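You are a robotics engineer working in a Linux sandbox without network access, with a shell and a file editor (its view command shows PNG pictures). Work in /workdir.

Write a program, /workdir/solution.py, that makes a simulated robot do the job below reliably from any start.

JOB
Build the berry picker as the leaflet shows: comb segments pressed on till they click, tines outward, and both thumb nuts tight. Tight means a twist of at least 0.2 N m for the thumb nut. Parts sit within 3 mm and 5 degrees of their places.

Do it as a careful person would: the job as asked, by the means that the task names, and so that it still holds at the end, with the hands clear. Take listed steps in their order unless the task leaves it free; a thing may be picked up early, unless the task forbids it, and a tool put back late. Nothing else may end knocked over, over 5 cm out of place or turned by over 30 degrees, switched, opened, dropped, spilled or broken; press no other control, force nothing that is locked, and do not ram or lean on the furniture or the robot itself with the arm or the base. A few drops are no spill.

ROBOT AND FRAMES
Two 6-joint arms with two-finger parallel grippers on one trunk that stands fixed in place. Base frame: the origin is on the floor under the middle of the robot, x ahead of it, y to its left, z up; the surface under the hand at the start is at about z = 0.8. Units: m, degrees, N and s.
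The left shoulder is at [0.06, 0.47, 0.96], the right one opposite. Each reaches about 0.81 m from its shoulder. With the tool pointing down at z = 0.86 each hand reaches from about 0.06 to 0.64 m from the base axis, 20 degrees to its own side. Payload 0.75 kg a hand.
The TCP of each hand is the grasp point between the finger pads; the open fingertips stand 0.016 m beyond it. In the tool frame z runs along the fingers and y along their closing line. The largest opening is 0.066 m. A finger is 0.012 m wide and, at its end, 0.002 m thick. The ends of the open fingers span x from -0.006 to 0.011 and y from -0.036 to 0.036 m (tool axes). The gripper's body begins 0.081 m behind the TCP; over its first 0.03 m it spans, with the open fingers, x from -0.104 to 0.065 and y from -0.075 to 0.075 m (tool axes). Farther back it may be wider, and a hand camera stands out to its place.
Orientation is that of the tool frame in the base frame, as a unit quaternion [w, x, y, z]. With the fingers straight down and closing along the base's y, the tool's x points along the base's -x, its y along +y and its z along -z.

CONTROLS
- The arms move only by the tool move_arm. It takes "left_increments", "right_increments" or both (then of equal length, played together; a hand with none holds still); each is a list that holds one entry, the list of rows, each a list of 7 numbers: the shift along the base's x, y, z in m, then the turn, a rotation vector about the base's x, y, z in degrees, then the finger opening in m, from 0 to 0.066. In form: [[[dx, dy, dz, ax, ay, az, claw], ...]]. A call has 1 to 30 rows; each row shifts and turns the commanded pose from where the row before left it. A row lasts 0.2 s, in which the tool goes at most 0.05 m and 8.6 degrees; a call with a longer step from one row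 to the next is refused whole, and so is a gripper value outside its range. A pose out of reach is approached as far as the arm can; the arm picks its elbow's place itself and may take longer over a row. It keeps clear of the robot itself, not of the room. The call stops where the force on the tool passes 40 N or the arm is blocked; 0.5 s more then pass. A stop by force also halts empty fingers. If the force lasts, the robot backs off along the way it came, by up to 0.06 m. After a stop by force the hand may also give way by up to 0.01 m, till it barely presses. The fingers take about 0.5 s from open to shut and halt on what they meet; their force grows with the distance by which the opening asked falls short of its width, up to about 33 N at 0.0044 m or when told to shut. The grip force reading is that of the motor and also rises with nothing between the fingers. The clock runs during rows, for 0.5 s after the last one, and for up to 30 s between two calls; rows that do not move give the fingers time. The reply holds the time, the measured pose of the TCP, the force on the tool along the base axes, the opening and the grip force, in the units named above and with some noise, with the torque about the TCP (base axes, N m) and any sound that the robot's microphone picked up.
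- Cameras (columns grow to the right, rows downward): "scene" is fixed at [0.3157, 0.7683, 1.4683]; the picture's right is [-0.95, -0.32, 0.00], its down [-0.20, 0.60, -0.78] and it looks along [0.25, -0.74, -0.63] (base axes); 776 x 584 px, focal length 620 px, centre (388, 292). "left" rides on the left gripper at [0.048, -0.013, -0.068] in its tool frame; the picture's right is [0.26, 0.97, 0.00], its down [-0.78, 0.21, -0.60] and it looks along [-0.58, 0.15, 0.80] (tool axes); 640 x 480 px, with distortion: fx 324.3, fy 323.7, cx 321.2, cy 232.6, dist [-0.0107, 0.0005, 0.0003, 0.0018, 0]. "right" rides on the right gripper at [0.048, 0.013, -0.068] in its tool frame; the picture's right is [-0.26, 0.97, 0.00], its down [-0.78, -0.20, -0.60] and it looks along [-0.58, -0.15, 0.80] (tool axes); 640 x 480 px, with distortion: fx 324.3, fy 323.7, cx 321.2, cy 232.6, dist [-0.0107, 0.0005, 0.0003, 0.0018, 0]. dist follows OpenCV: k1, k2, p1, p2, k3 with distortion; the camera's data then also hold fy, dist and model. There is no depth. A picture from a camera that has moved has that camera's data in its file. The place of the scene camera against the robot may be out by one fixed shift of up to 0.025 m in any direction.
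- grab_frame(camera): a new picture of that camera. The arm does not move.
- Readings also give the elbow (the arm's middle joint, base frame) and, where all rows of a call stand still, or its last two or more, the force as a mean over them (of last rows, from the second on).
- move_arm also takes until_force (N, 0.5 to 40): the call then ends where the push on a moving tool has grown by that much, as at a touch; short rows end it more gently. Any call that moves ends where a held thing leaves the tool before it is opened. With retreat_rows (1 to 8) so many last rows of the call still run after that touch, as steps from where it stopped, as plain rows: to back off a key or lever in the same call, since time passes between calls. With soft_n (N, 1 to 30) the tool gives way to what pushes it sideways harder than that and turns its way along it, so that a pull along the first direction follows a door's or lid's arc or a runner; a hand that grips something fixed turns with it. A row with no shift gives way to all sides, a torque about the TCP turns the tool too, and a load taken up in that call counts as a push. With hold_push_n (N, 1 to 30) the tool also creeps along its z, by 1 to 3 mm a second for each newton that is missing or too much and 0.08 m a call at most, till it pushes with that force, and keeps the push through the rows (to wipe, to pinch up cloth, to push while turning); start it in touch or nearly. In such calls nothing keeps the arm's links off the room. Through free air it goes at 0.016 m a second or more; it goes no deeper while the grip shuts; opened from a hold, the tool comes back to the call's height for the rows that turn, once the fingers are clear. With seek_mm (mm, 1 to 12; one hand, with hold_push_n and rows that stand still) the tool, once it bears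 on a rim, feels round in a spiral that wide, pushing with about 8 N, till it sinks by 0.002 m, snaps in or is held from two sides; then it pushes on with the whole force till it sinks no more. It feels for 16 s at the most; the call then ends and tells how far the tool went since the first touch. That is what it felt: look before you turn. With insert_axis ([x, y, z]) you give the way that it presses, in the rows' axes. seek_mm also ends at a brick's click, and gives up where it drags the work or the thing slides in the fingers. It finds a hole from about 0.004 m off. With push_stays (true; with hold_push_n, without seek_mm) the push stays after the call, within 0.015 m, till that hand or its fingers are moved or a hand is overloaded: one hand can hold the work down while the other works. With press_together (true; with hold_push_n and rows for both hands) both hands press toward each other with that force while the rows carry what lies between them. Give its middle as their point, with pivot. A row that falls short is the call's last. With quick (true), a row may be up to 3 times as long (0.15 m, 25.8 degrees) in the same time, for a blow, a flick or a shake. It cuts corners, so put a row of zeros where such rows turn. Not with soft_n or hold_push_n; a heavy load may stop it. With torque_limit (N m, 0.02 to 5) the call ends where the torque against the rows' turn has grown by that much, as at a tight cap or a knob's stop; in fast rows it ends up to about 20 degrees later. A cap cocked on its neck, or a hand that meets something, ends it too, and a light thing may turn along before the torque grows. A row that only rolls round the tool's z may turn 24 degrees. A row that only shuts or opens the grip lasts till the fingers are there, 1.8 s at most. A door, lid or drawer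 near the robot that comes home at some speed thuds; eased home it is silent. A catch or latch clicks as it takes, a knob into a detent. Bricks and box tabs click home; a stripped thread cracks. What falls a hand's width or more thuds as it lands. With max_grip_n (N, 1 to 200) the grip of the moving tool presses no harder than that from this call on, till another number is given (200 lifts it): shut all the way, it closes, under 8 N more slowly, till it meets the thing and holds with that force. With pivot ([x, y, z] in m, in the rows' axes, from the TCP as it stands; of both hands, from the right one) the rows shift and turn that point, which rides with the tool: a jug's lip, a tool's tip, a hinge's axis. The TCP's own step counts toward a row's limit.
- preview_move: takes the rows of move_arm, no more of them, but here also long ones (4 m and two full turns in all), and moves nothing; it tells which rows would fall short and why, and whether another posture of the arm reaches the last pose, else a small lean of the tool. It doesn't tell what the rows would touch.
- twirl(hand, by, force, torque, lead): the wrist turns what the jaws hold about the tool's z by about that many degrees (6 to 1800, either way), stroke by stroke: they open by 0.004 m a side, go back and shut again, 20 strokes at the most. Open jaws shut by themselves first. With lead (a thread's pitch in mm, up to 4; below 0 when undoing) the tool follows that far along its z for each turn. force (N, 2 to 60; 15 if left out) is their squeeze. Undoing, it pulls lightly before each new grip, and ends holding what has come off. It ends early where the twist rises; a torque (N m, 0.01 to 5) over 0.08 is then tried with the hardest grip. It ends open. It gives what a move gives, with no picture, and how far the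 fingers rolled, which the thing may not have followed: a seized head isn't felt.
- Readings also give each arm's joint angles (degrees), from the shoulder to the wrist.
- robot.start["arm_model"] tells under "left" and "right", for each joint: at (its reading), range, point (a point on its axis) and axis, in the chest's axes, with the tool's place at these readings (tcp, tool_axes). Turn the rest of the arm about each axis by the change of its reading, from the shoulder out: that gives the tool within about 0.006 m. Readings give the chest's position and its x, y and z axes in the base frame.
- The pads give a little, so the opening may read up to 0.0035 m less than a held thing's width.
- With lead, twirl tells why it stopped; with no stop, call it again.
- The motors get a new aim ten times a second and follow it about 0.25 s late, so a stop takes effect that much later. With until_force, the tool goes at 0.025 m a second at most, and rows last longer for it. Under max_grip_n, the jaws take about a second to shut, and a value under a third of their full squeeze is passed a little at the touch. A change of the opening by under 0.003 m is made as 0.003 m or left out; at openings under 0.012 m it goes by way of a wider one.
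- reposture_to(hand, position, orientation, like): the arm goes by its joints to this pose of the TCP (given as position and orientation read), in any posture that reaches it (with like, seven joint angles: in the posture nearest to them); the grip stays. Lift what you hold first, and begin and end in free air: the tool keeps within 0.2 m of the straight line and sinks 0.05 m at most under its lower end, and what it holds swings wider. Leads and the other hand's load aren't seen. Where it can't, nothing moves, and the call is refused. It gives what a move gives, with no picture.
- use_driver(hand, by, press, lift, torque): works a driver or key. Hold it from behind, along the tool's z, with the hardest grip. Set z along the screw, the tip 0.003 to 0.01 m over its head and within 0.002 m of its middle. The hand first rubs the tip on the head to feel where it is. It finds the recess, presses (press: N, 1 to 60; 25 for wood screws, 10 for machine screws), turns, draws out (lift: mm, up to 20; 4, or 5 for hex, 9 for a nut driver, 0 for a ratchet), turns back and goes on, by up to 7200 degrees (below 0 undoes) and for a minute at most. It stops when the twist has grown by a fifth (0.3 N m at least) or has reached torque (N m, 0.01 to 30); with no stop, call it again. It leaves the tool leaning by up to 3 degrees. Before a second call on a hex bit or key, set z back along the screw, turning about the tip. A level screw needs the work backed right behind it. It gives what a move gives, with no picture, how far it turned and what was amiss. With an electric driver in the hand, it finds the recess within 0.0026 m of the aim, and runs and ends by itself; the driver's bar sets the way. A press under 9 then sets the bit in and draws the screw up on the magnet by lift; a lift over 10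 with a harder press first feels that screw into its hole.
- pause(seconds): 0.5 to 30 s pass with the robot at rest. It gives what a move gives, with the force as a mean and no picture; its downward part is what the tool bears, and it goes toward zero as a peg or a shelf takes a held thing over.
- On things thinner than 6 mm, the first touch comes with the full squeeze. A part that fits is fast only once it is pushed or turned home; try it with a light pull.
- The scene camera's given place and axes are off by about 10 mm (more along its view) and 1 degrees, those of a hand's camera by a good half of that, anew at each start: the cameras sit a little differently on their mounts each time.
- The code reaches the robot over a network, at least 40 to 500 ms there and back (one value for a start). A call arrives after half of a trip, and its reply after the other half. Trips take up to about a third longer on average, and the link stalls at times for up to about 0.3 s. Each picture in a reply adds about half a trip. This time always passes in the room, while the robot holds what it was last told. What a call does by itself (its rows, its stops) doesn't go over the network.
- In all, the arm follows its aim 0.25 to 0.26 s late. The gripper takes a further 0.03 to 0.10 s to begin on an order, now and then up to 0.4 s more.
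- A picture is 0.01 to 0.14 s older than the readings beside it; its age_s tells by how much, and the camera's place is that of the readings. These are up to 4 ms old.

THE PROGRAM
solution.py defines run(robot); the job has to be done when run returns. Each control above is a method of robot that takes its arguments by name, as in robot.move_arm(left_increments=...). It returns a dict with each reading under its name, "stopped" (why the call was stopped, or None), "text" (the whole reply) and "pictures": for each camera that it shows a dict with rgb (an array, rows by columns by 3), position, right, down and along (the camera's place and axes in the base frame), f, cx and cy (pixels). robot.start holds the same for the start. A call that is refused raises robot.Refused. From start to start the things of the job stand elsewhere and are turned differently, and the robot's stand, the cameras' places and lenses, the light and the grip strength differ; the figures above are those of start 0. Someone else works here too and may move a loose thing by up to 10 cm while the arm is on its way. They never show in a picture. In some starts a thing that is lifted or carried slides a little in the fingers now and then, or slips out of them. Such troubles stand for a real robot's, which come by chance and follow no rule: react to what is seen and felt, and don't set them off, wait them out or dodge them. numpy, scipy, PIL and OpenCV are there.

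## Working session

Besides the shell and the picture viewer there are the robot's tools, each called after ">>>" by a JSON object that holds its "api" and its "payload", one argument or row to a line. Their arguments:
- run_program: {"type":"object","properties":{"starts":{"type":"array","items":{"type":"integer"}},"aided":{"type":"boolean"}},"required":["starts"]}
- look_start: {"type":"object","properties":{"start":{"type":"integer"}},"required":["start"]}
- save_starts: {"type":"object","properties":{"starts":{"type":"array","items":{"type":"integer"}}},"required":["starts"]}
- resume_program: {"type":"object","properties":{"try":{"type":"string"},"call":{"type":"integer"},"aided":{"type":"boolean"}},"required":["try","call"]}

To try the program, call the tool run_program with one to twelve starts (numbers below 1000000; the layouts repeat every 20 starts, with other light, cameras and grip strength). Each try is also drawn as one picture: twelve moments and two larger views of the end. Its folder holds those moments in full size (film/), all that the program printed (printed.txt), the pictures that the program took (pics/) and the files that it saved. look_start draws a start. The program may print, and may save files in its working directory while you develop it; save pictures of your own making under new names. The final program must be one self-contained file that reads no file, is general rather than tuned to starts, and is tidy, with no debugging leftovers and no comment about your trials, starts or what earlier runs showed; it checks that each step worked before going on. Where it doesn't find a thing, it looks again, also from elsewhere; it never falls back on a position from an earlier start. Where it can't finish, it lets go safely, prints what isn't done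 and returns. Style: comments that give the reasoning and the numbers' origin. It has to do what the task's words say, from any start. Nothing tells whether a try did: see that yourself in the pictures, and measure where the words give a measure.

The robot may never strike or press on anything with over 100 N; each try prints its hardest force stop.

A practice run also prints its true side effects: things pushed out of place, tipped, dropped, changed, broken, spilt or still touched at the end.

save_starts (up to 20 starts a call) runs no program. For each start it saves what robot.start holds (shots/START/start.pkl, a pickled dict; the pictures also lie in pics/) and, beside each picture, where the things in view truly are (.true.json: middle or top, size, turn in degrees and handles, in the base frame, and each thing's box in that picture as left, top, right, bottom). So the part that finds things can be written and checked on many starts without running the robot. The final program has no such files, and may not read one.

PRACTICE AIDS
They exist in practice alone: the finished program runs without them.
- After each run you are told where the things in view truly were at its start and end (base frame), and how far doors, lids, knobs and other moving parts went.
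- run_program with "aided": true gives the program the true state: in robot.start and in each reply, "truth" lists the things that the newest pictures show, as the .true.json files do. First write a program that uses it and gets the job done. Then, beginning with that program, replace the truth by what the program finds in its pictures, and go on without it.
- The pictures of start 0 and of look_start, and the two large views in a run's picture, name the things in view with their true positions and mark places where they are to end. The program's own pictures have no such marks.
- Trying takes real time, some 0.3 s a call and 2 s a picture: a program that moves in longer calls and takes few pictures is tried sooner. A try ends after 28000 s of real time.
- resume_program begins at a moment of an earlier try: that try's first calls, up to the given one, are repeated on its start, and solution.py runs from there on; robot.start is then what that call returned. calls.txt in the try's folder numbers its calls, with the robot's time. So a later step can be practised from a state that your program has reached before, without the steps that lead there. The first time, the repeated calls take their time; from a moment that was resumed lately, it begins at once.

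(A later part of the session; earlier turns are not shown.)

View /workdir/w/a.png

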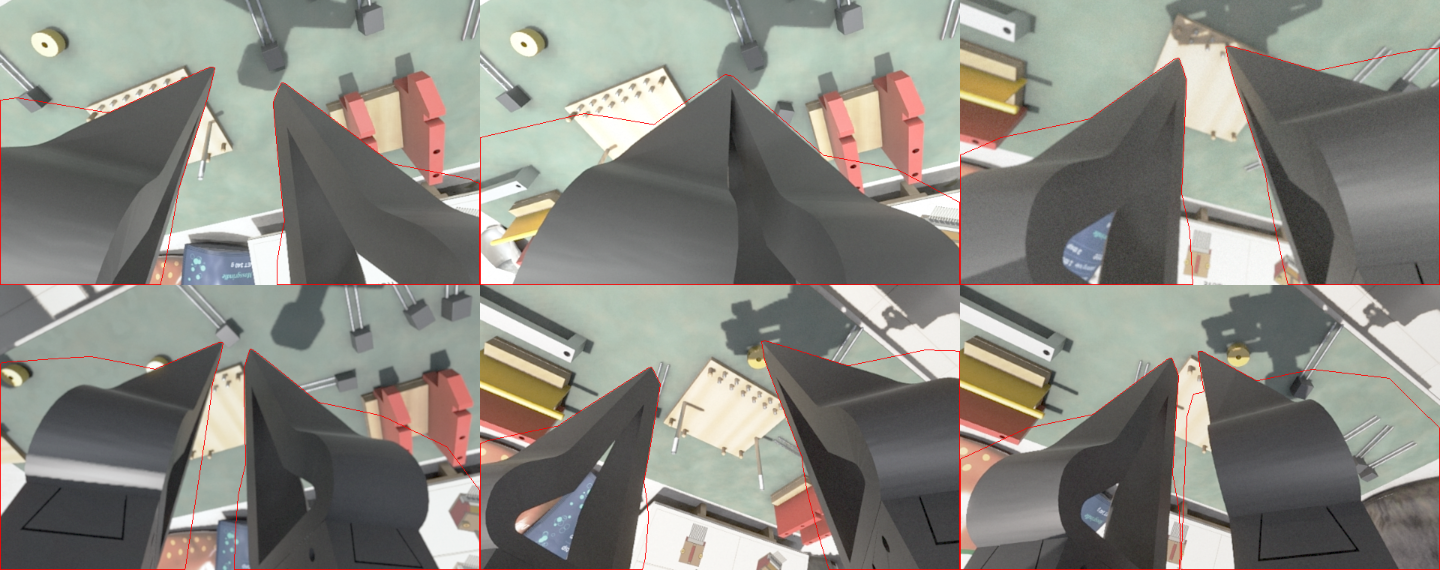

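```bash
cd /workdir && ls -la . src w && wc -l src/*.py
```

```text
.:
total 44
drwxr-xr-x  8 agent agent 4096 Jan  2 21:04 .
drwxr-xr-x 22 root  root  4096 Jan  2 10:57 ..
drwxr-xr-x  2 agent agent 4096 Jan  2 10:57 pics
drwxr-xr-x  7 agent agent 4096 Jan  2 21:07 runs
drwxr-xr-x 22 agent agent 4096 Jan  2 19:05 shots
-rw-r--r--  1 agent agent 4763 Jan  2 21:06 solution.py
drwxr-xr-x  2 agent agent 4096 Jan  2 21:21 src
drwxr-xr-x  3 agent agent 4096 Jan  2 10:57 start0
drwxr-xr-x  2 agent agent 4096 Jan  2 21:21 w

src:
total 48
drwxr-xr-x 2 agent agent  4096 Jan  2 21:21 .
drwxr-xr-x 8 agent agent  4096 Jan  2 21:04 ..
-rw-r--r-- 1 agent agent  2027 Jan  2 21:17 a_geom.py
-rw-r--r-- 1 agent agent  6349 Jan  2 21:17 b_shape.py
-rw-r--r-- 1 agent agent 10205 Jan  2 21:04 c_pic.py
-rw-r--r-- 1 agent agent  4188 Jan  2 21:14 c_zparts.py
-rw-r--r-- 1 agent agent  7352 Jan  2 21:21 d_arm.py

w:
total 20516
drwxr-xr-x 2 agent agent    4096 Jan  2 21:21 .
drwxr-xr-x 8 agent agent    4096 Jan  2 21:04 ..
-rw-r--r-- 1 agent agent 1183297 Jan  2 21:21 a.png
-rw-r--r-- 1 agent agent    1656 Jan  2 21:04 ba.py
-rw-r--r-- 1 agent agent    3102 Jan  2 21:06 base.py
-rw-r--r-- 1 agent agent  265573 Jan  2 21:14 cal.pkl
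-rw-r--r-- 1 agent agent    1200 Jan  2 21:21 eng.py
-rw-r--r-- 1 agent agent    2390 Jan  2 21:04 floor7.pkl
-rw-r--r-- 1 agent agent    1515 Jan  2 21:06 kin.py
-rw-r--r-- 1 agent agent    1106 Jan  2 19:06 lay.py
-rw-r--r-- 1 agent agent  432648 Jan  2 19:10 lf0.png
-rw-r--r-- 1 agent agent  425452 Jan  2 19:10 lf1.png
-rw-r--r-- 1 agent agent  416812 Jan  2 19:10 lf10.png
-rw-r--r-- 1 agent agent  415593 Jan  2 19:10 lf2.png
-rw-r--r-- 1 agent agent  413449 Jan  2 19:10 lf3.png
-rw-r--r-- 1 agent agent  420165 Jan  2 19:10 lf4.png
-rw-r--r-- 1 agent agent  414875 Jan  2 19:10 lf5.png
-rw-r--r-- 1 agent agent  421234 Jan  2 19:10 lf6.png
-rw-r--r-- 1 agent agent  418073 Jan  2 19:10 lf7.png
-rw-r--r-- 1 agent agent  422765 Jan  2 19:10 lf8.png
-rw-r--r-- 1 agent agent  411762 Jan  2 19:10 lf9.png
-rw-r--r-- 1 agent agent  614629 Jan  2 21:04 mask7.pkl
-rw-r--r-- 1 agent agent    3360 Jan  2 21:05 models0.py
-rw-r--r-- 1 agent agent     451 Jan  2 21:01 mont.py
-rw-r--r-- 1 agent agent    2120 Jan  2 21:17 mounts.pkl
-rw-r--r-- 1 agent agent     820 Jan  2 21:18 mounts2.pkl
-rw-r--r-- 1 agent agent    1347 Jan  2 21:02 pnp.py
-rw-r--r-- 1 agent agent 4851750 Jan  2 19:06 sc0.png
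-rw-r--r-- 1 agent agent 4662457 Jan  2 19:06 sc1.png
-rw-r--r-- 1 agent agent 4683162 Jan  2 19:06 sc2.png
-rw-r--r-- 1 agent agent     950 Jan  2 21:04 t1.py
-rw-r--r-- 1 agent agent    1896 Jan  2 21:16 t10.py
-rw-r--r-- 1 agent agent    2589 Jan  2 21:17 t11.py
-rw-r--r-- 1 agent agent     930 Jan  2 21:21 t12.py
-rw-r--r-- 1 agent agent     907 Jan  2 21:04 t2.py
-rw-r--r-- 1 agent agent    1804 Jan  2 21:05 t3.py
-rw-r--r-- 1 agent agent     732 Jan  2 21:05 t4.py
-rw-r--r-- 1 agent agent     688 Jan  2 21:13 t5.py
-rw-r--r-- 1 agent agent    1047 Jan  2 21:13 t6.py
-rw-r--r-- 1 agent agent    1322 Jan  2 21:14 t7.py
-rw-r--r-- 1 agent agent    1408 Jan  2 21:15 t8.py
-rw-r--r-- 1 agent agent    1497 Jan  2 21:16 t9.py
   87 src/a_geom.py
  118 src/b_shape.py
  196 src/c_pic.py
  110 src/c_zparts.py
  144 src/d_arm.py
  655 total
```

```bash
cd /workdir && cat src/a_geom.py src/b_shape.py
```

```text
import itertools

import cv2
import numpy as np
from scipy.spatial import ConvexHull
from scipy.spatial.transform import Rotation

# ---------------------------------------------------------------------------
# Poses are 4 x 4 matrices; lengths in m and angles in rad unless a name or
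# a factor (MM, DEG) says otherwise.
# ---------------------------------------------------------------------------
MM = 1e-3
DEG = np.pi / 180
X, Y, Z = np.eye(3)


def rot(vector):
    return cv2.Rodrigues(np.asarray(vector, float))[0]


def rotvec(matrix):
    return Rotation.from_matrix(matrix[:3, :3]).as_rotvec()


def pose(at=(0, 0, 0), turn=None):
    T = np.eye(4)
    T[:3, 3] = at
    if turn is not None:
        T[:3, :3] = turn
    return T


def flat(x, y, z, yaw=0.0):
    return pose((x, y, z), rot(Z * yaw))


def inv(T):
    return pose(-T[:3, :3].T @ T[:3, 3], T[:3, :3].T)


def apply(T, points):
    return np.asarray(points) @ T[:3, :3].T + T[:3, 3]


def shifted(T, by):
    return pose(T[:3, 3] + by, T[:3, :3])


def nudge(T, step):
    """T shifted by step[:3] and turned by step[3:], both in its own axes."""
    return T @ pose(step[:3], rot(step[3:]))


def between(A, B):
    """The step with which nudge takes A to B."""
    D = inv(A) @ B
    return np.r_[D[:3, 3], rotvec(D)]


def adjoint(T):
    """Turns a small step in T's own axes into the same step in T's parent frame."""
    A = np.zeros((6, 6))
    A[:3, :3] = A[3:, 3:] = T[:3, :3]
    A[:3, 3:] = np.cross(T[:3, 3], T[:3, :3].T).T
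    return A


def yaw_of(T):
    return np.arctan2(T[1, 0] - T[0, 1], T[0, 0] + T[1, 1])


def tilt_of(T):
    return np.arccos(np.clip(T[2, 2], -1, 1))


def wrap(angle):
    return (angle + np.pi) % (2 * np.pi) - np.pi


def unit(v):
    return v / np.maximum(np.linalg.norm(v, axis=-1, keepdims=True), 1e-12)


def spread(shift_mm, turn_deg):
    """Covariance of a pose from the standard deviations of its six numbers."""
    return np.diag(np.r_[np.ones(3) * shift_mm * MM, np.ones(3) * turn_deg * DEG] ** 2)


# ---------------------------------------------------------------------------
# Models of the parts: points along their edges, and convex solids that hide
# edges from a camera and that the hand has to keep clear of.
# ---------------------------------------------------------------------------
WOOD, RED, YELLOW, BLACK, METAL, HOLE, BOARD = range(7)


class Shape:
    """Built in mm, kept in m."""

    def __init__(self):
        self.rows, self.solids, self.corners = [], [], []

    def edge(self, a, b, n1, n2, stuff, pitch=3.0, radius=0.0, count=None):
        """An edge between faces with normals n1 and n2, or (radius) a round bar's flank."""
        a, b = np.array(a, float), np.array(b, float)
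        count = count or max(2, int(round(np.linalg.norm(b - a) / pitch)))
        for s in (np.arange(count) + 0.7) / (count + 0.4):
            self.rows.append([*(a + s * (b - a)) * MM, *unit(b - a), *n1, *n2, radius * MM, stuff])

    def ring(self, centre, axis, radius, stuff, count=12):
        """A rim: of a cylinder's end that faces along axis, or of a hole."""
        u = unit(np.cross(axis, X if abs(axis[0]) < 0.9 else Y))
        for angle in (np.arange(count) + 0.5) * 2 * np.pi / count:
            out = rot(np.array(axis) * angle) @ u
            self.rows.append([*(centre + radius * out) * MM, *np.cross(axis, out), *axis,
                              *(axis if stuff == HOLE else out), 0, stuff])
            if stuff == HOLE:
                self.rows[-1][9:12] = out

    def solid(self, outline, axis, low, high):
        """A convex prism; outline runs anticlockwise round the axis (0, 1 or 2)."""
        u, v, w = np.roll(np.eye(3), -axis - 1, axis=0)
        ring = np.array(outline, float) @ [u, v]
        normals = unit(np.cross(np.roll(ring, -1, axis=0) - ring, w))
        self.solids.append((np.vstack([normals, w, -w]),
                            np.r_[(normals * ring).sum(1), high, -low] * MM))
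        self.corners.append(np.vstack([ring + low * w, ring + high * w]) * MM)

    def prism(self, outline, axis, low, high, stuff, pieces=None, pitch=3.0):
        """A prism with its edges; pieces splits an outline that is not convex."""
        u, v, w = np.roll(np.eye(3), -axis - 1, axis=0)
        ring = np.array(outline, float) @ [u, v]
        normals = unit(np.cross(np.roll(ring, -1, axis=0) - ring, w))
        for i, (a, b) in enumerate(zip(ring, np.roll(ring, -1, axis=0))):
            self.edge(a + low * w, b + low * w, normals[i], -w, stuff, pitch)
            self.edge(a + high * w, b + high * w, normals[i], w, stuff, pitch)
            if np.cross(normals[i - 1], normals[i]) @ w > 0:
                self.edge(a + low * w, a + high * w, normals[i - 1], normals[i], stuff, pitch)
        for piece in pieces or [outline]:
            self.solid(piece, axis, low, high)

    def box(self, xs, ys, zs, stuff, pitch=3.0):
        outline = [(xs[0], ys[0]), (xs[1], ys[0]), (xs[1], ys[1]), (xs[0], ys[1])]
        self.prism(outline, 2, *zs, stuff, pitch=pitch)

    def bar(self, centre, axis, low, high, radius, stuff, pitch=3.0, cone=0.0):
        """A round bar along an axis; its last stretch of length cone tapers."""
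        u, v, w = np.roll(np.eye(3), -axis - 1, axis=0)
        c = centre[0] * u + centre[1] * v
        for side in (-1, 1):
            self.edge(c + low * w, c + (high - cone) * w, w, w, stuff, pitch, side * radius)
        angles = np.arange(8) * np.pi / 4
        self.solid(np.c_[np.cos(angles), np.sin(angles)] * radius + centre, axis, low, high)

    def lump(self, corners, stuff, pitch=3.0):
        """The convex body round some corners."""
        corners = np.array(corners, float)
        hull = ConvexHull(corners)
        normals = hull.equations[:, :3]
        for i, k in itertools.product(range(len(normals)), range(3)):
            j = hull.neighbors[i, k]
            if i < j and normals[i] @ normals[j] < 0.95:
                self.edge(*corners[np.delete(hull.simplices[i], k)], normals[i], normals[j], stuff, pitch)
        self.solids.append((normals, -hull.equations[:, 3] * MM))
        self.corners.append(corners * MM)

    def done(self):
        rows = np.array(self.rows)
        self.points, self.tangents = rows[:, 0:3], rows[:, 3:6]
        self.n1, self.n2, self.radius = rows[:, 6:9], rows[:, 9:12], rows[:, 12]
        self.stuff = rows[:, 13].astype(int)
        # All solids get the same number of faces, so that they are tested in one go.
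        most = max(len(b) for _, b in self.solids)
        self.faces = np.array([np.resize(n, (most, 3)) for n, _ in self.solids])
        self.offsets = np.array([np.resize(b, most) for _, b in self.solids])
        self.hull = np.vstack(self.corners)
        return self

    def outline(self, eye):
        """Edge points as seen from eye: place, way out of the part, and whether
        the point is on the outline (else on a crease) and faces the eye at all."""
        view = unit(eye - self.points)
        across = unit(np.cross(self.tangents, view))
        points = self.points + across * self.radius[:, None]
        f1, f2 = (self.n1 * view).sum(1), (self.n2 * view).sum(1)
        is_round, is_hole = self.radius != 0, self.stuff == HOLE
        out = np.where(is_round[:, None], across * np.sign(self.radius)[:, None], self.n1 + self.n2)
        out[is_hole] = self.n2[is_hole]
        rim = is_round | is_hole | (np.minimum(f1, f2) < 0)
        seen = np.where(is_hole, f1 > 0.3, is_round | (np.maximum(f1, f2) > 0.03))
        return points, across * np.sign((across * out).sum(1))[:, None], rim, seen

    def hides(self, points, eye, slack=0.3 * MM):
        """Which of the lines from points to eye pass through the part."""
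        start = np.einsum('sfk,nk->nsf', self.faces, points) - self.offsets + slack
        end = self.faces @ eye - self.offsets + slack
        with np.errstate(divide='ignore', invalid='ignore'):
            cross = start / (start - end)
        enter = np.where(start > 0, np.where(end < 0, cross, 2.0), 0.0).max(2)
        leave = np.where((start <= 0) & (end > 0), cross, 1.0).min(2)
        return (enter < leave).any(1)

    def distance(self, points):
        """About how far points lie outside the part (too little near corners)."""
        return (np.einsum('sfk,nk->nsf', self.faces, points) - self.offsets).max(2).min(1)
```

```bash
cd /workdir && cat src/c_pic.py src/c_zparts.py
```

```text
# ---------------------------------------------------------------------------
# Pictures, and fitting a model's edges to them.
# ---------------------------------------------------------------------------
class Picture:
    def __init__(self, data):
        self.rgb = np.asarray(data['rgb']).astype(np.float32)
        self.smooth = cv2.GaussianBlur(self.rgb, (0, 0), 0.6)
        self.f = np.array([data['f'], data.get('fy', data['f'])])
        self.centre = np.array([data['cx'], data['cy']])
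        self.dist = np.array(data.get('dist', np.zeros(5)), float)
        u, _, vt = np.linalg.svd(np.c_[data['right'], data['down'], data['along']])
        self.told = pose(data['position'], u @ vt)
        self.free = np.ones(self.rgb.shape[:2], bool)

    def project(self, points):
        """Pixels of points that are given in the camera's axes."""
        xy = points[..., :2] / np.maximum(points[..., 2:], 5 * MM)
        x, y = np.moveaxis(np.clip(xy, -2, 2), -1, 0)
        k1, k2, p1, p2, k3 = self.dist
        r2 = x * x + y * y
        k = 1 + r2 * (k1 + r2 * (k2 + r2 * k3))
        return np.stack([x * k + 2 * p1 * x * y + p2 * (r2 + 2 * x * x),
                         y * k + 2 * p2 * x * y + p1 * (r2 + 2 * y * y)], -1) * self.f + self.centre

    def rays(self, pixels):
        matrix = np.array([[self.f[0], 0, self.centre[0]], [0, self.f[1], self.centre[1]], [0, 0, 1]])
        xy = cv2.undistortPoints(np.array(pixels, float).reshape(-1, 1, 2), matrix, self.dist)[:, 0]
        return np.c_[xy, np.ones(len(xy))]

    def shows(self, pixels, border=3):
        height, width = self.free.shape
        u, v = np.moveaxis(np.round(pixels).astype(int), -1, 0)
        inside = (u >= border) & (u < width - border) & (v >= border) & (v < height - border)
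        return inside & self.free[v.clip(0, height - 1), u.clip(0, width - 1)]

    def sample(self, pixels):
        pixels = pixels.astype(np.float32)
        return cv2.remap(self.smooth, pixels[..., 0], pixels[..., 1], cv2.INTER_CUBIC,
                         borderMode=cv2.BORDER_REPLICATE)


def hues(rgb):
    """log(R/G) and log(G/B), which a shadow leaves alone; the 12 calms the noise in the dark."""
    logs = np.log(np.maximum(rgb, 0) + 12)
    return logs[..., 0] - logs[..., 1], logs[..., 1] - logs[..., 2], logs.mean(-1)


def soft(value, low, high):
    return np.clip((value - low) / (high - low), 0, 1)


def likeness(stuff, inner, outer):
    """How well (0.1 to 1) the colours on the two sides of an outline suit the part's stuff."""
    (u1, v1, l1), (u0, v0, l0) = hues(inner), hues(outer)
    suits = np.choose(stuff[:, None], [
        soft(u1 - u0 + 0.3 * (v1 - v0), -0.02, 0.1) * soft(u1, 0.6, 0.4),    # wood
        soft(u1 - u0, 0.03, 0.25) * soft(u1, 0.15, 0.35),                    # red
        soft(v1 - v0, 0.03, 0.2) * soft(v1, 0.15, 0.35),                     # yellow, brass
        soft(inner.max(-1), 200, 150) * (0.5 + 0.5 * soft(l0 - l1, -0.1, 0.1)),    # black
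        np.ones_like(u1),                                                    # metal mirrors anything
        soft(l0 - l1, 0.0, 0.2),                                             # hole
        soft(u0 - u1, 0.0, 0.08)])                                           # green board
    return 0.1 + 0.9 * suits


def visible_edges(picture, shape, T, others=()):
    """The model's edge points that the picture can show, for the model at T in the camera's axes.
    others are (shape, pose in the camera's axes) of things that may stand in the way."""
    eye = inv(T)[:3, 3]
    points, out, rim, seen = shape.outline(eye)
    in_camera = apply(T, points)
    pixels = picture.project(in_camera)
    keep = np.flatnonzero(seen & picture.shows(pixels) & (in_camera[:, 2] > 15 * MM))
    keep = keep[~shape.hides(points[keep], eye)]
    for other, U in others:
        back = inv(U)
        keep = keep[~other.hides(apply(back, in_camera[keep]), back[:3, 3], slack=-0.5 * MM)]
    along = picture.project(apply(T, points[keep] + shape.tangents[keep] * 0.2 * MM)) - pixels[keep]
    normal = unit(along)[:, ::-1] * (1, -1)
    outward = picture.project(apply(T, points[keep] + out[keep] * 0.2 * MM)) - pixels[keep]
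    normal *= np.where((normal * outward).sum(1) < 0, -1, 1)[:, None]
    return keep, points[keep], pixels[keep], normal, rim[keep]


def edge_profiles(picture, pixels, normal, stuff, rim, reach):
    """Along each point's normal, at whole pixels from -reach to reach: how much there is an
    edge (0 to 1, only at the steepest places), and where exactly it lies."""
    steps = np.arange(-reach - 3, reach + 4)
    line = pixels[:, None] + normal[:, None] * steps[:, None]
    aside = normal[:, None, ::-1] * (1.2, -1.2)
    before, here, after = (picture.sample(line + k * aside) for k in (-1, 0, 1))
    colour = (before + here + after) / 3
    slope = np.linalg.norm(colour[:, 2:] - colour[:, :-2], axis=2) / 2
    left, middle, right = slope[:, 1:-3], slope[:, 2:-2], slope[:, 3:-1]
    peak = (middle > left) & (middle >= right) & picture.shows(line[:, 3:-3], 2)
    where = steps[3:-3] + np.clip(0.5 * (left - right) / np.minimum(left - 2 * middle + right, -1e-6), -0.5, 0.5)
    # An edge that crosses the model's edge at an angle is not that edge.
    skew = np.linalg.norm(after - before, axis=2)[:, 3:-3] / 2.4
    contrast = middle / (2.0 + 0.03 * colour[:, 3:-3].mean(2))
    worth = peak * contrast ** 2 / (1 + contrast ** 2) * soft(skew / (middle + 1), 0.7, 0.3)
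    suits = likeness(stuff, colour[:, 1:-5], colour[:, 5:-1])
    return worth * np.where(rim[:, None], suits, 0.7), where


def pixel_slopes(picture, T, points, normal):
    """How far each edge point moves along its normal for a small step of T."""
    p = apply(T, points)
    n = normal * picture.f
    g = np.c_[n, -(n * p[:, :2]).sum(1) / p[:, 2]] / p[:, 2:] @ T[:3, :3]
    return np.c_[g, np.cross(points, g)]


class Fit:
    """A model's pose in the camera's axes (T), what the picture alone tells about it (info,
    with pull, the gradient at T), the covariance with the guess counted in, the share of the
    edge points that were met (score) and how many there are."""

    def __init__(self, T, info, pull, covariance, score, count):
        self.T, self.info, self.pull, self.covariance = T, info, pull, covariance
        self.score, self.count = score, count


# Edges are found to about 0.4 px, but neighbours err alike; so each counts as 1.2 px.
EDGE_NOISE = 1.2


def refine(picture, shape, T, guess, covariance, others=(), widths=(3.0, 1.8, 1.1, 0.8)):
    """Draws the model from T onto the nearest edges, ever more narrowly."""
    prior = np.linalg.inv(covariance)
    for width in widths:
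        keep, points, pixels, normal, rim = visible_edges(picture, shape, T, others)
        if len(keep) < 8:
            return Fit(guess, np.zeros((6, 6)), np.zeros(6), covariance, 0.0, len(keep))
        worth, where = edge_profiles(picture, pixels, normal, shape.stuff[keep], rim, int(2.5 * width) + 1)
        J = pixel_slopes(picture, T, points, normal)
        gone, step = between(guess, T), np.zeros(6)
        for _ in range(5):
            miss = where - (J @ step)[:, None]
            share = worth * np.exp(-0.5 * (miss / width) ** 2)
            met = share.max(1)
            share /= share.sum(1, keepdims=True) + 0.15
            info = (J.T * share.sum(1)) @ J / EDGE_NOISE ** 2
            pull = J.T @ (share * miss).sum(1) / EDGE_NOISE ** 2
            change = np.linalg.solve(info + prior, pull - prior @ (gone + step))
            step += change
        T = nudge(T, step)
    return Fit(T, info, pull - info @ change, np.linalg.inv(info + prior), met.mean(), len(keep))


def fit(picture, shape, guess, covariance, others=(), tries=3):
    """The best pose near a guess. Many poses that the guess allows are scored against the edge
    profiles, the best ones are bred on, and the winners are refined."""
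    keep, points, pixels, normal, rim = visible_edges(picture, shape, guess, others)
    if len(keep) < 8:
        return Fit(guess, np.zeros((6, 6)), np.zeros(6), covariance, 0.0, len(keep))
    rng = np.random.default_rng(len(keep))
    some = rng.permutation(len(keep))[:260]
    root = np.linalg.cholesky(covariance)
    J = pixel_slopes(picture, guess, points[some], normal[some]) @ root
    reach = int(np.clip(2.8 * np.percentile(np.linalg.norm(J, axis=1), 85), 5, 70))
    worth, _ = edge_profiles(picture, pixels[some], normal[some], shape.stuff[keep[some]], rim[some], reach)
    # In these axes the guess is a unit ball, and gain tells the pixels moved for a unit step.
    _, gain, axes = np.linalg.svd(J / np.sqrt(len(some)), full_matrices=False)
    J, root = J @ axes.T, root @ axes.T
    offsets = np.arange(-reach, reach + 1)
    rows = np.arange(len(some))
    crowd = rng.normal(size=(2500, 6)) * np.where(gain > 2, 1.2, 0.3)
    for width in (4.0, 3.0, 2.2, 1.6, 1.2):
        bell = np.exp(-0.5 * (np.arange(-10, 11) / width) ** 2)
        padded = np.pad(worth, ((0, 0), (10, 10)))
        near = np.max([padded[:, i:i + len(offsets)] * b for i, b in enumerate(bell) if b > 0.05], axis=0)
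        near[:, [0, -1]] = 0
        cells = np.clip(np.rint(crowd @ J.T).astype(int) + reach, 0, 2 * reach)
        scores = near[rows, cells].mean(1) - 0.004 * (crowd ** 2).sum(1)
        best = distinct(crowd[np.argsort(-scores)[:300]], gain, 1.5 * width, 10)
        jitter = rng.normal(size=(len(best), 90, 6)) * np.minimum(0.5 * width / gain, 0.5)
        jitter[:, 0] = 0
        crowd = (best[:, None] + jitter).reshape(-1, 6)
    fits = [refine(picture, shape, nudge(guess, root @ c), guess, covariance, others)
            for c in distinct(best, gain, 3.0, tries)]
    return max(fits, key=lambda f: f.score - 0.004 * surprise(between(guess, f.T), covariance))


def distinct(crowd, gain, pixels, most):
    """The first few of the crowd that lie that many pixels from each other."""
    kept = []
    while len(crowd) and len(kept) < most:
        kept.append(crowd[0])
        crowd = crowd[np.linalg.norm((crowd - crowd[0]) * gain, axis=1) > pixels]
    return np.array(kept)


def surprise(step, covariance):
    return step @ np.linalg.solve(covariance, step)


# ---------------------------------------------------------------------------
# The parts, in mm, measured from many views of them. Each has its origin in the
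# middle of its underside and the floor's axes: x from the comb to the back, z up.
# ---------------------------------------------------------------------------
PLATE = 9.0          # thickness of the floor and of the handle plate
WALL = 62.0          # height of the sides and the back
ROD_X, ROD_Y, ROD_TOP = 11.5, 61.5, 94.0
COMB_X, COMB_PITCH = -54.0, 18.0
BACK_X, NOTCH_X = 59.0, -30.0


def make_floor():
    s = Shape()
    s.box((-65, 65), (-68, 68), (0, PLATE), WOOD)
    for i, x in itertools.product(range(6), (COMB_X - 5.5, COMB_X + 5.5)):
        stud = (x, (i - 2.5) * COMB_PITCH)
        s.bar(stud, 2, PLATE, PLATE + 10, 2.35, METAL, pitch=4, cone=1.5)
        s.ring(np.r_[stud, PLATE + 10], Z, 1.4, METAL, 4)
    for (x, y), side in itertools.product([(COMB_X, ROD_Y), (50, ROD_Y), (BACK_X, 35)], (-1, 1)):
        s.bar((x, side * y), 2, PLATE, PLATE + 14, 3.0, METAL, cone=1.2)
        s.ring(np.r_[x, side * y, PLATE + 13], Z, 2.9, METAL, 6)
    for side in (-1, 1):
        s.bar((ROD_X, side * ROD_Y), 2, PLATE, ROD_TOP, 2.75, METAL, cone=2)
        s.ring(np.r_[ROD_X, side * ROD_Y, ROD_TOP], Z, 1.9, METAL, 6)
    return s.done()


def make_comb():
    s = Shape()
    s.box((-11, 11), (-8.5, 8.5), (0, 18), BLACK, pitch=1.5)
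    for y in (-4.5, 4.5):
        s.bar((y, 4.0), 0, -87, -11, 1.5, METAL, pitch=4)
    return s.done()


def make_bar():
    s = Shape()
    s.prism([(-68, 0), (-55, 0), (-55, 19), (55, 19), (55, 0), (68, 0), (68, 28), (-68, 28)],
            0, -9.8, 9.8, METAL,
            [[(-68, 0), (-55, 0), (-55, 28), (-68, 28)], [(55, 0), (68, 0), (68, 28), (55, 28)],
             [(-68, 19), (68, 19), (68, 28), (-68, 28)]])
    for side in (-1, 1):
        s.ring(np.r_[0, side * ROD_Y, 28], Z, 3.5, HOLE)
    return s.done()


def make_side():
    s = Shape()
    s.prism([(0, -42), (28.3, -42), (28.3, -65), (41.5, -65), (WALL, -42), (WALL, -35), (53, -35),
             (53, -25), (WALL, -25), (WALL, 65), (0, 65)], 1, -6.5, 6.5, RED,
            [[(0, -42), (53, -42), (53, 65), (0, 65)],
             [(28.3, -65), (41.5, -65), (WALL, -42), (WALL, -35), (28.3, -35)],
             [(28.3, -25), (WALL, -25), (WALL, 65), (28.3, 65)]])
    for x in (ROD_X, 50):
        s.ring(np.r_[x, 0, WALL], Z, 3.4, HOLE)
    return s.done()


def make_back():
    s = Shape()
    s.box((-6, 6), (-54, 54), (0, WALL), RED)
    for y in (-35, 35):
        s.ring(np.r_[0, y, WALL], Z, 3.4, HOLE)
    return s.done()


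def make_gate():
    s = Shape()
    s.box((-2, 2), (-52, 52), (0, 48), YELLOW)
    s.bar((48, 0), 1, -67, 67, 3.9, YELLOW)
    for side in (-1, 1):
        s.ring(np.r_[0, side * 67, 48], Y * side, 3.9, YELLOW)
    return s.done()


def make_lid():
    """The handle plate."""
    s = Shape()
    s.box((-53.5, 53.5), (-68, 68), (0, PLATE), WOOD)
    for side in (-1, 1):
        s.box(sorted((side * 41.5, side * 50.5)), (-8.5, 8.5), (PLATE, 51), WOOD)
        s.ring(np.r_[0, side * ROD_Y, PLATE], Z, 3.4, HOLE)
        for x in np.arange(-38, 39, 4.0):    # the grip is a barrel, 22 mm across in its middle
            s.edge((x - 1, 0, 41.5), (x + 1, 0, 41.5), X, X, RED, count=1,
                   radius=side * (11.1 - 2.0 * (x / 41.5) ** 2))
    angles = np.arange(8) * np.pi / 4
    s.solid(np.c_[np.cos(angles), np.sin(angles)] * 9.5 + (0, 41.5), 0, -41.5, 41.5)
    return s.done()


def make_nut():
    s = Shape()
    s.bar((0, 0), 2, 4, 16, 13, YELLOW, pitch=2)
    s.ring(np.r_[0, 0, 16], Z, 13, YELLOW, 36)
    s.ring(np.r_[0, 0, 4], -Z, 13, YELLOW, 36)
    s.ring(np.r_[0, 0, 16], Z, 3.1, HOLE, 16)
    return s.done()


def make_block(half_x, half_y, height, stuff, pitch=4.0):
    s = Shape()
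    s.box((-half_x, half_x), (-half_y, half_y), (0, height), stuff, pitch)
    return s.done()


SHAPES = dict(floor=make_floor(), comb=make_comb(), bar=make_bar(), side=make_side(),
              back=make_back(), gate=make_gate(), lid=make_lid(), nut=make_nut(),
              side_rack=make_block(45, 52, 18, WOOD), back_rack=make_block(47, 45, 18, WOOD))
```

```bash
cd /workdir && cat src/d_arm.py w/eng.py w/base.py
```

```text
# ---------------------------------------------------------------------------
# The arms. Joints are (waist, shoulder, elbow, forearm roll, wrist pitch, tool roll).
# ---------------------------------------------------------------------------
UPPER = np.array([0.06, 0.0, 0.3])      # shoulder to elbow at rest, from arm_model
FOREARM, HAND = 0.3, 0.1998             # elbow to wrist, wrist to TCP
DOWN = np.diag([-1.0, 1.0, -1.0])       # the tool pointing down, its camera toward the robot
TIP = np.array([3.3, 0, 16]) * MM       # middle of the fingertips' edge in the tool frame
OPEN = 0.066
# A joint stays put till its aim leads it by this much (friction over stiffness), and a joint
# that bears weight hangs behind its aim; both were measured by stepping the arms to and fro.
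BAND = np.array([0.34, 0.66, 0.58, 0.17, 0.14, 0.36]) * DEG
# What is unknown about an arm before it has seen anything: six joint zeros, the camera's place
# on the hand, the shoulder's place. Standard deviations, after the figures in the manual.
ARM_DOUBT = np.r_[np.array([1, 1, 1, 2.5, 2.5, 4]) * DEG, [7 * MM] * 3, [0.6 * DEG] * 3,
                  [4 * MM] * 3, [0.4 * DEG] * 3]


def finger_pieces(gap):
    """Corners (mm, tool frame) of the fingers' blades and of their thick roots."""
    blade = [(x, y, 16) for x in (-1.7, 8.3) for y in (0, 1.6)]
    neck = [(x, y, -25) for x in (-16.4, 16.4) for y in (4.1, 19.7)]
    root = [(x, y, z) for x, z in ((-23, -34), (23, -32), (-27, -46), (27, -44), (-25, -81), (25, -81))
            for y in (3, 30 if z > -40 else 38)]
    return [(np.array(piece) + (0, gap / MM / 2, 0)) * (1, side, 1)
            for piece in (blade + neck, neck + root) for side in (-1, 1)]


def make_blades(gap):
    s = Shape()
    for piece in finger_pieces(gap)[:2]:
        s.lump(piece, BLACK, pitch=1.5)
    return s.done()


class Arm:
    def __init__(self, robot, name):
        self.robot, self.name = robot, name
        self.sign = -1 if name == 'left' else 1
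        start = robot.start
        self.shoulder = np.add(start['chest position'], start['arm_model'][name]['point'][1])
        self.errors = np.zeros(18)
        self.grip = OPEN
        self.take_readings(start)
        self.aim = self.q + self.sag(self.q)
        self.mount = inv(self.chain(self.q)) @ Picture(start['pictures'][name]).told

    # ----- kinematics -----
    def chain(self, q, axes=False):
        """The tool's pose for joint angles q as the motors reckon it (and its Jacobian)."""
        waist = rot(Z * self.sign * q[0])
        upper = waist @ rot(Y * q[1])
        fore = upper @ rot(Y * q[2])
        wrist = fore @ rot(Z * self.sign * q[3]) @ rot(Y * q[4])
        elbow_at = self.shoulder + upper @ UPPER
        wrist_at = elbow_at + fore[:, 2] * FOREARM
        T = pose(wrist_at + wrist[:, 2] * HAND, wrist @ rot(Z * self.sign * q[5]))
        if not axes:
            return T
        turns = np.array([self.sign * Z, waist[:, 1], waist[:, 1], self.sign * fore[:, 2],
                          wrist[:, 1], self.sign * wrist[:, 2]])
        pivots = np.array([self.shoulder, self.shoulder, elbow_at, wrist_at, wrist_at, wrist_at])
        return T, np.c_[np.cross(turns, T[:3, 3] - pivots), turns].T, pivots

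    def solve(self, T):
        """The inverse of chain, elbow up; T may be a stack of poses."""
        w = T[..., :3, 3] - HAND * T[..., :3, 2] - self.shoulder
        upper, crank = np.linalg.norm(UPPER), np.arctan2(UPPER[0], UPPER[2])
        heading = np.arctan2(w[..., 1], w[..., 0])
        bend = np.arccos(np.clip(((w ** 2).sum(-1) - upper ** 2 - FOREARM ** 2) / (2 * upper * FOREARM), -1, 1))
        lift = (np.arctan2(np.hypot(w[..., 0], w[..., 1]), w[..., 2])
                - np.arctan2(FOREARM * np.sin(bend), upper + FOREARM * np.cos(bend)))
        fore = Rotation.from_euler('ZY', np.stack([heading, lift + bend], -1).reshape(-1, 2)).as_matrix()
        M = np.swapaxes(fore, 1, 2).reshape(T[..., :3, :3].shape) @ T[..., :3, :3]
        return np.stack([self.sign * heading, lift - crank, bend + crank,
                         self.sign * np.arctan2(M[..., 1, 2], M[..., 0, 2]),
                         np.arccos(np.clip(M[..., 2, 2], -1, 1)),
                         self.sign * np.arctan2(M[..., 2, 1], -M[..., 2, 0])], -1)

    def footing(self, errors):
        return nudge(pose(self.shoulder), errors[12:]) @ pose(-self.shoulder)

    def tool_at(self, q, errors=None):
        """Where the tool truly is when the motors read q."""
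        errors = self.errors if errors is None else errors
        return self.footing(errors) @ self.chain(q + errors[:6])

    def lens(self, errors=None):
        """Where the camera truly is in the tool frame."""
        return nudge(self.mount, (self.errors if errors is None else errors)[6:12])

    def joints_for(self, T):
        return self.solve(inv(self.footing(self.errors)) @ T) - self.errors[:6]

    @property
    def tool(self):
        return self.tool_at(self.q)

    def sag(self, q):
        """By how much the aim has to lead the joints to carry the arm's own weight."""
        return np.array([0, -0.4 * np.sin(q[1] + 0.2) - 0.3, -1.0 * np.sin(q[1] + q[2]), 0, 0, 0]) * DEG

    # ----- moving -----
    def take_readings(self, reply):
        w, x, y, z = reply[self.name + '_orientation']
        self.q = self.solve(pose(reply[self.name + '_position'], Rotation.from_quat([x, y, z, w]).as_matrix()))
        self.gap = reply[self.name + '_finger_gap']
        self.force = np.array(reply[self.name + '_wrist_force'])
        self.reply = reply

    def send(self, aims, **options):
        """Sends joint aims as rows; tells whether all of them were played."""
        poses = [self.chain(q) for q in [self.aim, *aims]]
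        rows = [[*(b[:3, 3] - a[:3, 3]), *rotvec(b @ inv(a)) / DEG, self.grip] for a, b in zip(poses, poses[1:])]
        rows = np.round(rows, 6).tolist()
        self.sounds = ''
        for i in range(0, len(rows), 30):
            reply = self.robot.move_arm(**{self.name + '_increments': [rows[i:i + 30]]}, **options)
            self.take_readings(reply)
            if reply['stopped'] or any('out of reach' in key for key in reply):
                self.aim = self.q + self.sag(self.q)
                return False
        self.aim = np.array(aims[-1])
        return True

    # ----- seeing -----
    def photo(self):
        picture = Picture(self.robot.grab_frame(camera=self.name)['pictures'][self.name])
        picture.q, picture.gap = self.solve(picture.told @ inv(self.mount)), self.gap
        self.q = picture.q
        self.mask_fingers(picture)
        return picture

    def mask_fingers(self, picture, margin=3):
        mask = np.zeros(picture.free.shape, np.uint8)
        for piece in finger_pieces(picture.gap):
            # Points all over the piece, as some of its corners lie behind the lens.
            share = np.linspace(0, 1, 9)[:, None, None, None]
            points = apply(inv(self.lens()), (piece * share + piece[:, None] * (1 - share)).reshape(-1, 3) * MM)
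            points = points[points[:, 2] > 6 * MM]
            pixels = points[:, :2] / points[:, 2:] * picture.f + picture.centre
            cv2.fillConvexPoly(mask, cv2.convexHull(np.round(pixels).astype(np.int32)), 1)
        picture.free = cv2.dilate(mask, np.ones((2 * margin + 1,) * 2, np.uint8)) == 0

import glob,os,pickle
for f in sorted(glob.glob('/workdir/src/[a-x]_*.py')): exec(compile(open(f).read(),f,'exec'))
np.set_printoptions(precision=2,suppress=True,linewidth=200)
def draw(pic,items,scale=2,crop=None,img=None):
    im=cv2.resize(pic.rgb[:,:,::-1].astype(np.uint8),None,fx=scale,fy=scale,interpolation=cv2.INTER_CUBIC)
    allp=[]
    for k,(sh,T) in enumerate(items):
        keep,pts,px,n,rim=visible_edges(pic,sh,T,[x for j,x in enumerate(items) if j!=k])
        allp.append(px)
        for p,nn,r in zip(px,n,rim):
            q=(p+0.5)*scale-0.5;t=nn[::-1]*(1,-1)*2
            cv2.line(im,tuple(((q-t)*16).astype(int)),tuple(((q+t)*16).astype(int)),(255,255,0) if r else (255,0,255),1,cv2.LINE_AA,4)
    if crop is not None:
        allp=np.vstack(allp[:1]); c=(allp.min(0)+allp.max(0))/2*scale if len(allp) else np.array([320,240])*scale
        x=int(np.clip(c[0]-crop[0]/2,0,im.shape[1]-crop[0]));y=int(np.clip(c[1]-crop[1]/2,0,im.shape[0]-crop[1]))
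        im=im[y:y+crop[1],x:x+crop[0]]
    return im
def mont(a,n=3,name='/workdir/w/a.png'):
    a=list(a)
    while len(a)%n: a.append(a[0]*0)
    cv2.imwrite(name,np.vstack([np.hstack(a[i:i+n]) for i in range(0,len(a),n)]))
import numpy as np, cv2, pickle, time, os
from scipy.spatial.transform import Rotation as Rot
np.set_printoptions(precision=4,suppress=True,linewidth=200)
DOWN=np.diag([-1.,1,-1])
def q2R(q): return Rot.from_quat([q[1],q[2],q[3],q[0]]).as_matrix()
def Rz(a): return Rot.from_euler('z',a,degrees=True).as_matrix()
def Ry(a): return Rot.from_euler('y',a,degrees=True).as_matrix()
def Rx(a): return Rot.from_euler('x',a,degrees=True).as_matrix()
def rv(R): return Rot.from_matrix(R).as_rotvec(degrees=True)
class B:
    def __init__(s,robot):
        s.r=robot; s.last=robot.start; s.log=[]; s.mv=[]
        s.cmd={h:[np.array(s.last[h+'_position']),q2R(s.last[h+'_orientation'])] for h in('left','right')}
        s.g={h:0.066 for h in s.cmd}
    def pose(s,h): return np.array(s.last[h+'_position']),q2R(s.last[h+'_orientation'])
    def go(s,h,p=None,R=None,g=None,step=0.03,rstep=7,still=0,**kw):
        p0,R0=s.cmd[h]
        p=p0 if p is None else np.array(p,float); R=R0 if R is None else R
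        if g is not None: s.g[h]=g
        d=p-p0; w=rv(R@R0.T)
        n=max(1,int(np.ceil(max(np.linalg.norm(d)/step,np.linalg.norm(w)/rstep))))
        rows=[[*(d/n),*(w/n),s.g[h]]]*n+[[0]*6+[s.g[h]]]*still
        rows=[[float(x) for x in r] for r in rows]
        for i in range(0,len(rows),30):
            s.last=s.r.move_arm(**{h+'_increments':[rows[i:i+30]]},**kw)
        s.cmd[h]=[p,R]
        s.mv.append(dict(h=h,p=p,R=R,kw=kw,read={k:v for k,v in s.last.items() if k not in('pictures',)}))
        a,b=s.pose(h)
        if s.last['stopped'] or any('reach' in k for k in s.last) or kw: print('go',h,p,'err',(a-p)*1e3,rv(b@R.T).round(1),'F',s.last[h+'_wrist_force'],'gap',s.last[h+'_finger_gap'],s.last['stopped'],'t',s.last['time_s'],[v for k,v in s.last.items() if 'reach' in k])
        return s.last
    def pic(s,c,name=''):
        r=s.r.grab_frame(camera=c)
        s.log.append(dict(name=name,cam=c,pic=r['pictures'][c],truth=r.get('truth'),read={k:v for k,v in s.last.items() if k not in('pictures','truth')}))
        return r
    def save(s): pickle.dump(s.log,open('log.pkl','wb')); pickle.dump(s.mv,open('mv.pkl','wb'))
SH={'left':np.array([0.06,0.47,0.96]),'right':np.array([0.06,-0.47,0.96])}
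CAMP={'left':np.array([0.048,-0.013,-0.068]),'right':np.array([0.048,0.013,-0.068])}
def reach(h,p,R): return np.linalg.norm(np.array(p)-0.2*R[:,2]-SH[h])
def lean(h,p,yaw,mx=0.585):
    d=np.array(p)-SH[h]; az=np.degrees(np.arctan2(d[1],d[0]))
    for t in range(0,60,1):
        R=Rz(az)@Ry(-t)@Rz(-az)@Rz(yaw)@DOWN
        if reach(h,p,R)<mx: break
    return R
def view(b,h,T,yaw,z,name='',k=0.45):
    # TCP at height z, set back so that T shows above the picture's centre
    T=np.array(T); R=Rz(yaw)@DOWN
    for i in range(4):
        d=R@np.array([-k,0.15*(1 if h=='left' else -1)*k/0.72,1.]); 
        c=T-d*((z-T[2]+(R@CAMP[h])[2])/-d[2]); p=c-R@CAMP[h]
        R=lean(h,p,yaw)
    a=Rot.from_matrix(b.cmd[h][1]@DOWN).as_euler('zyx',degrees=True)[0]
    if abs(a-yaw)>150: b.go(h,None,lean(h,b.cmd[h][0],(a+yaw)/2),rstep=8.4)
    b.go(h,p,R,rstep=8.4,still=2); b.pic(h,name)
```

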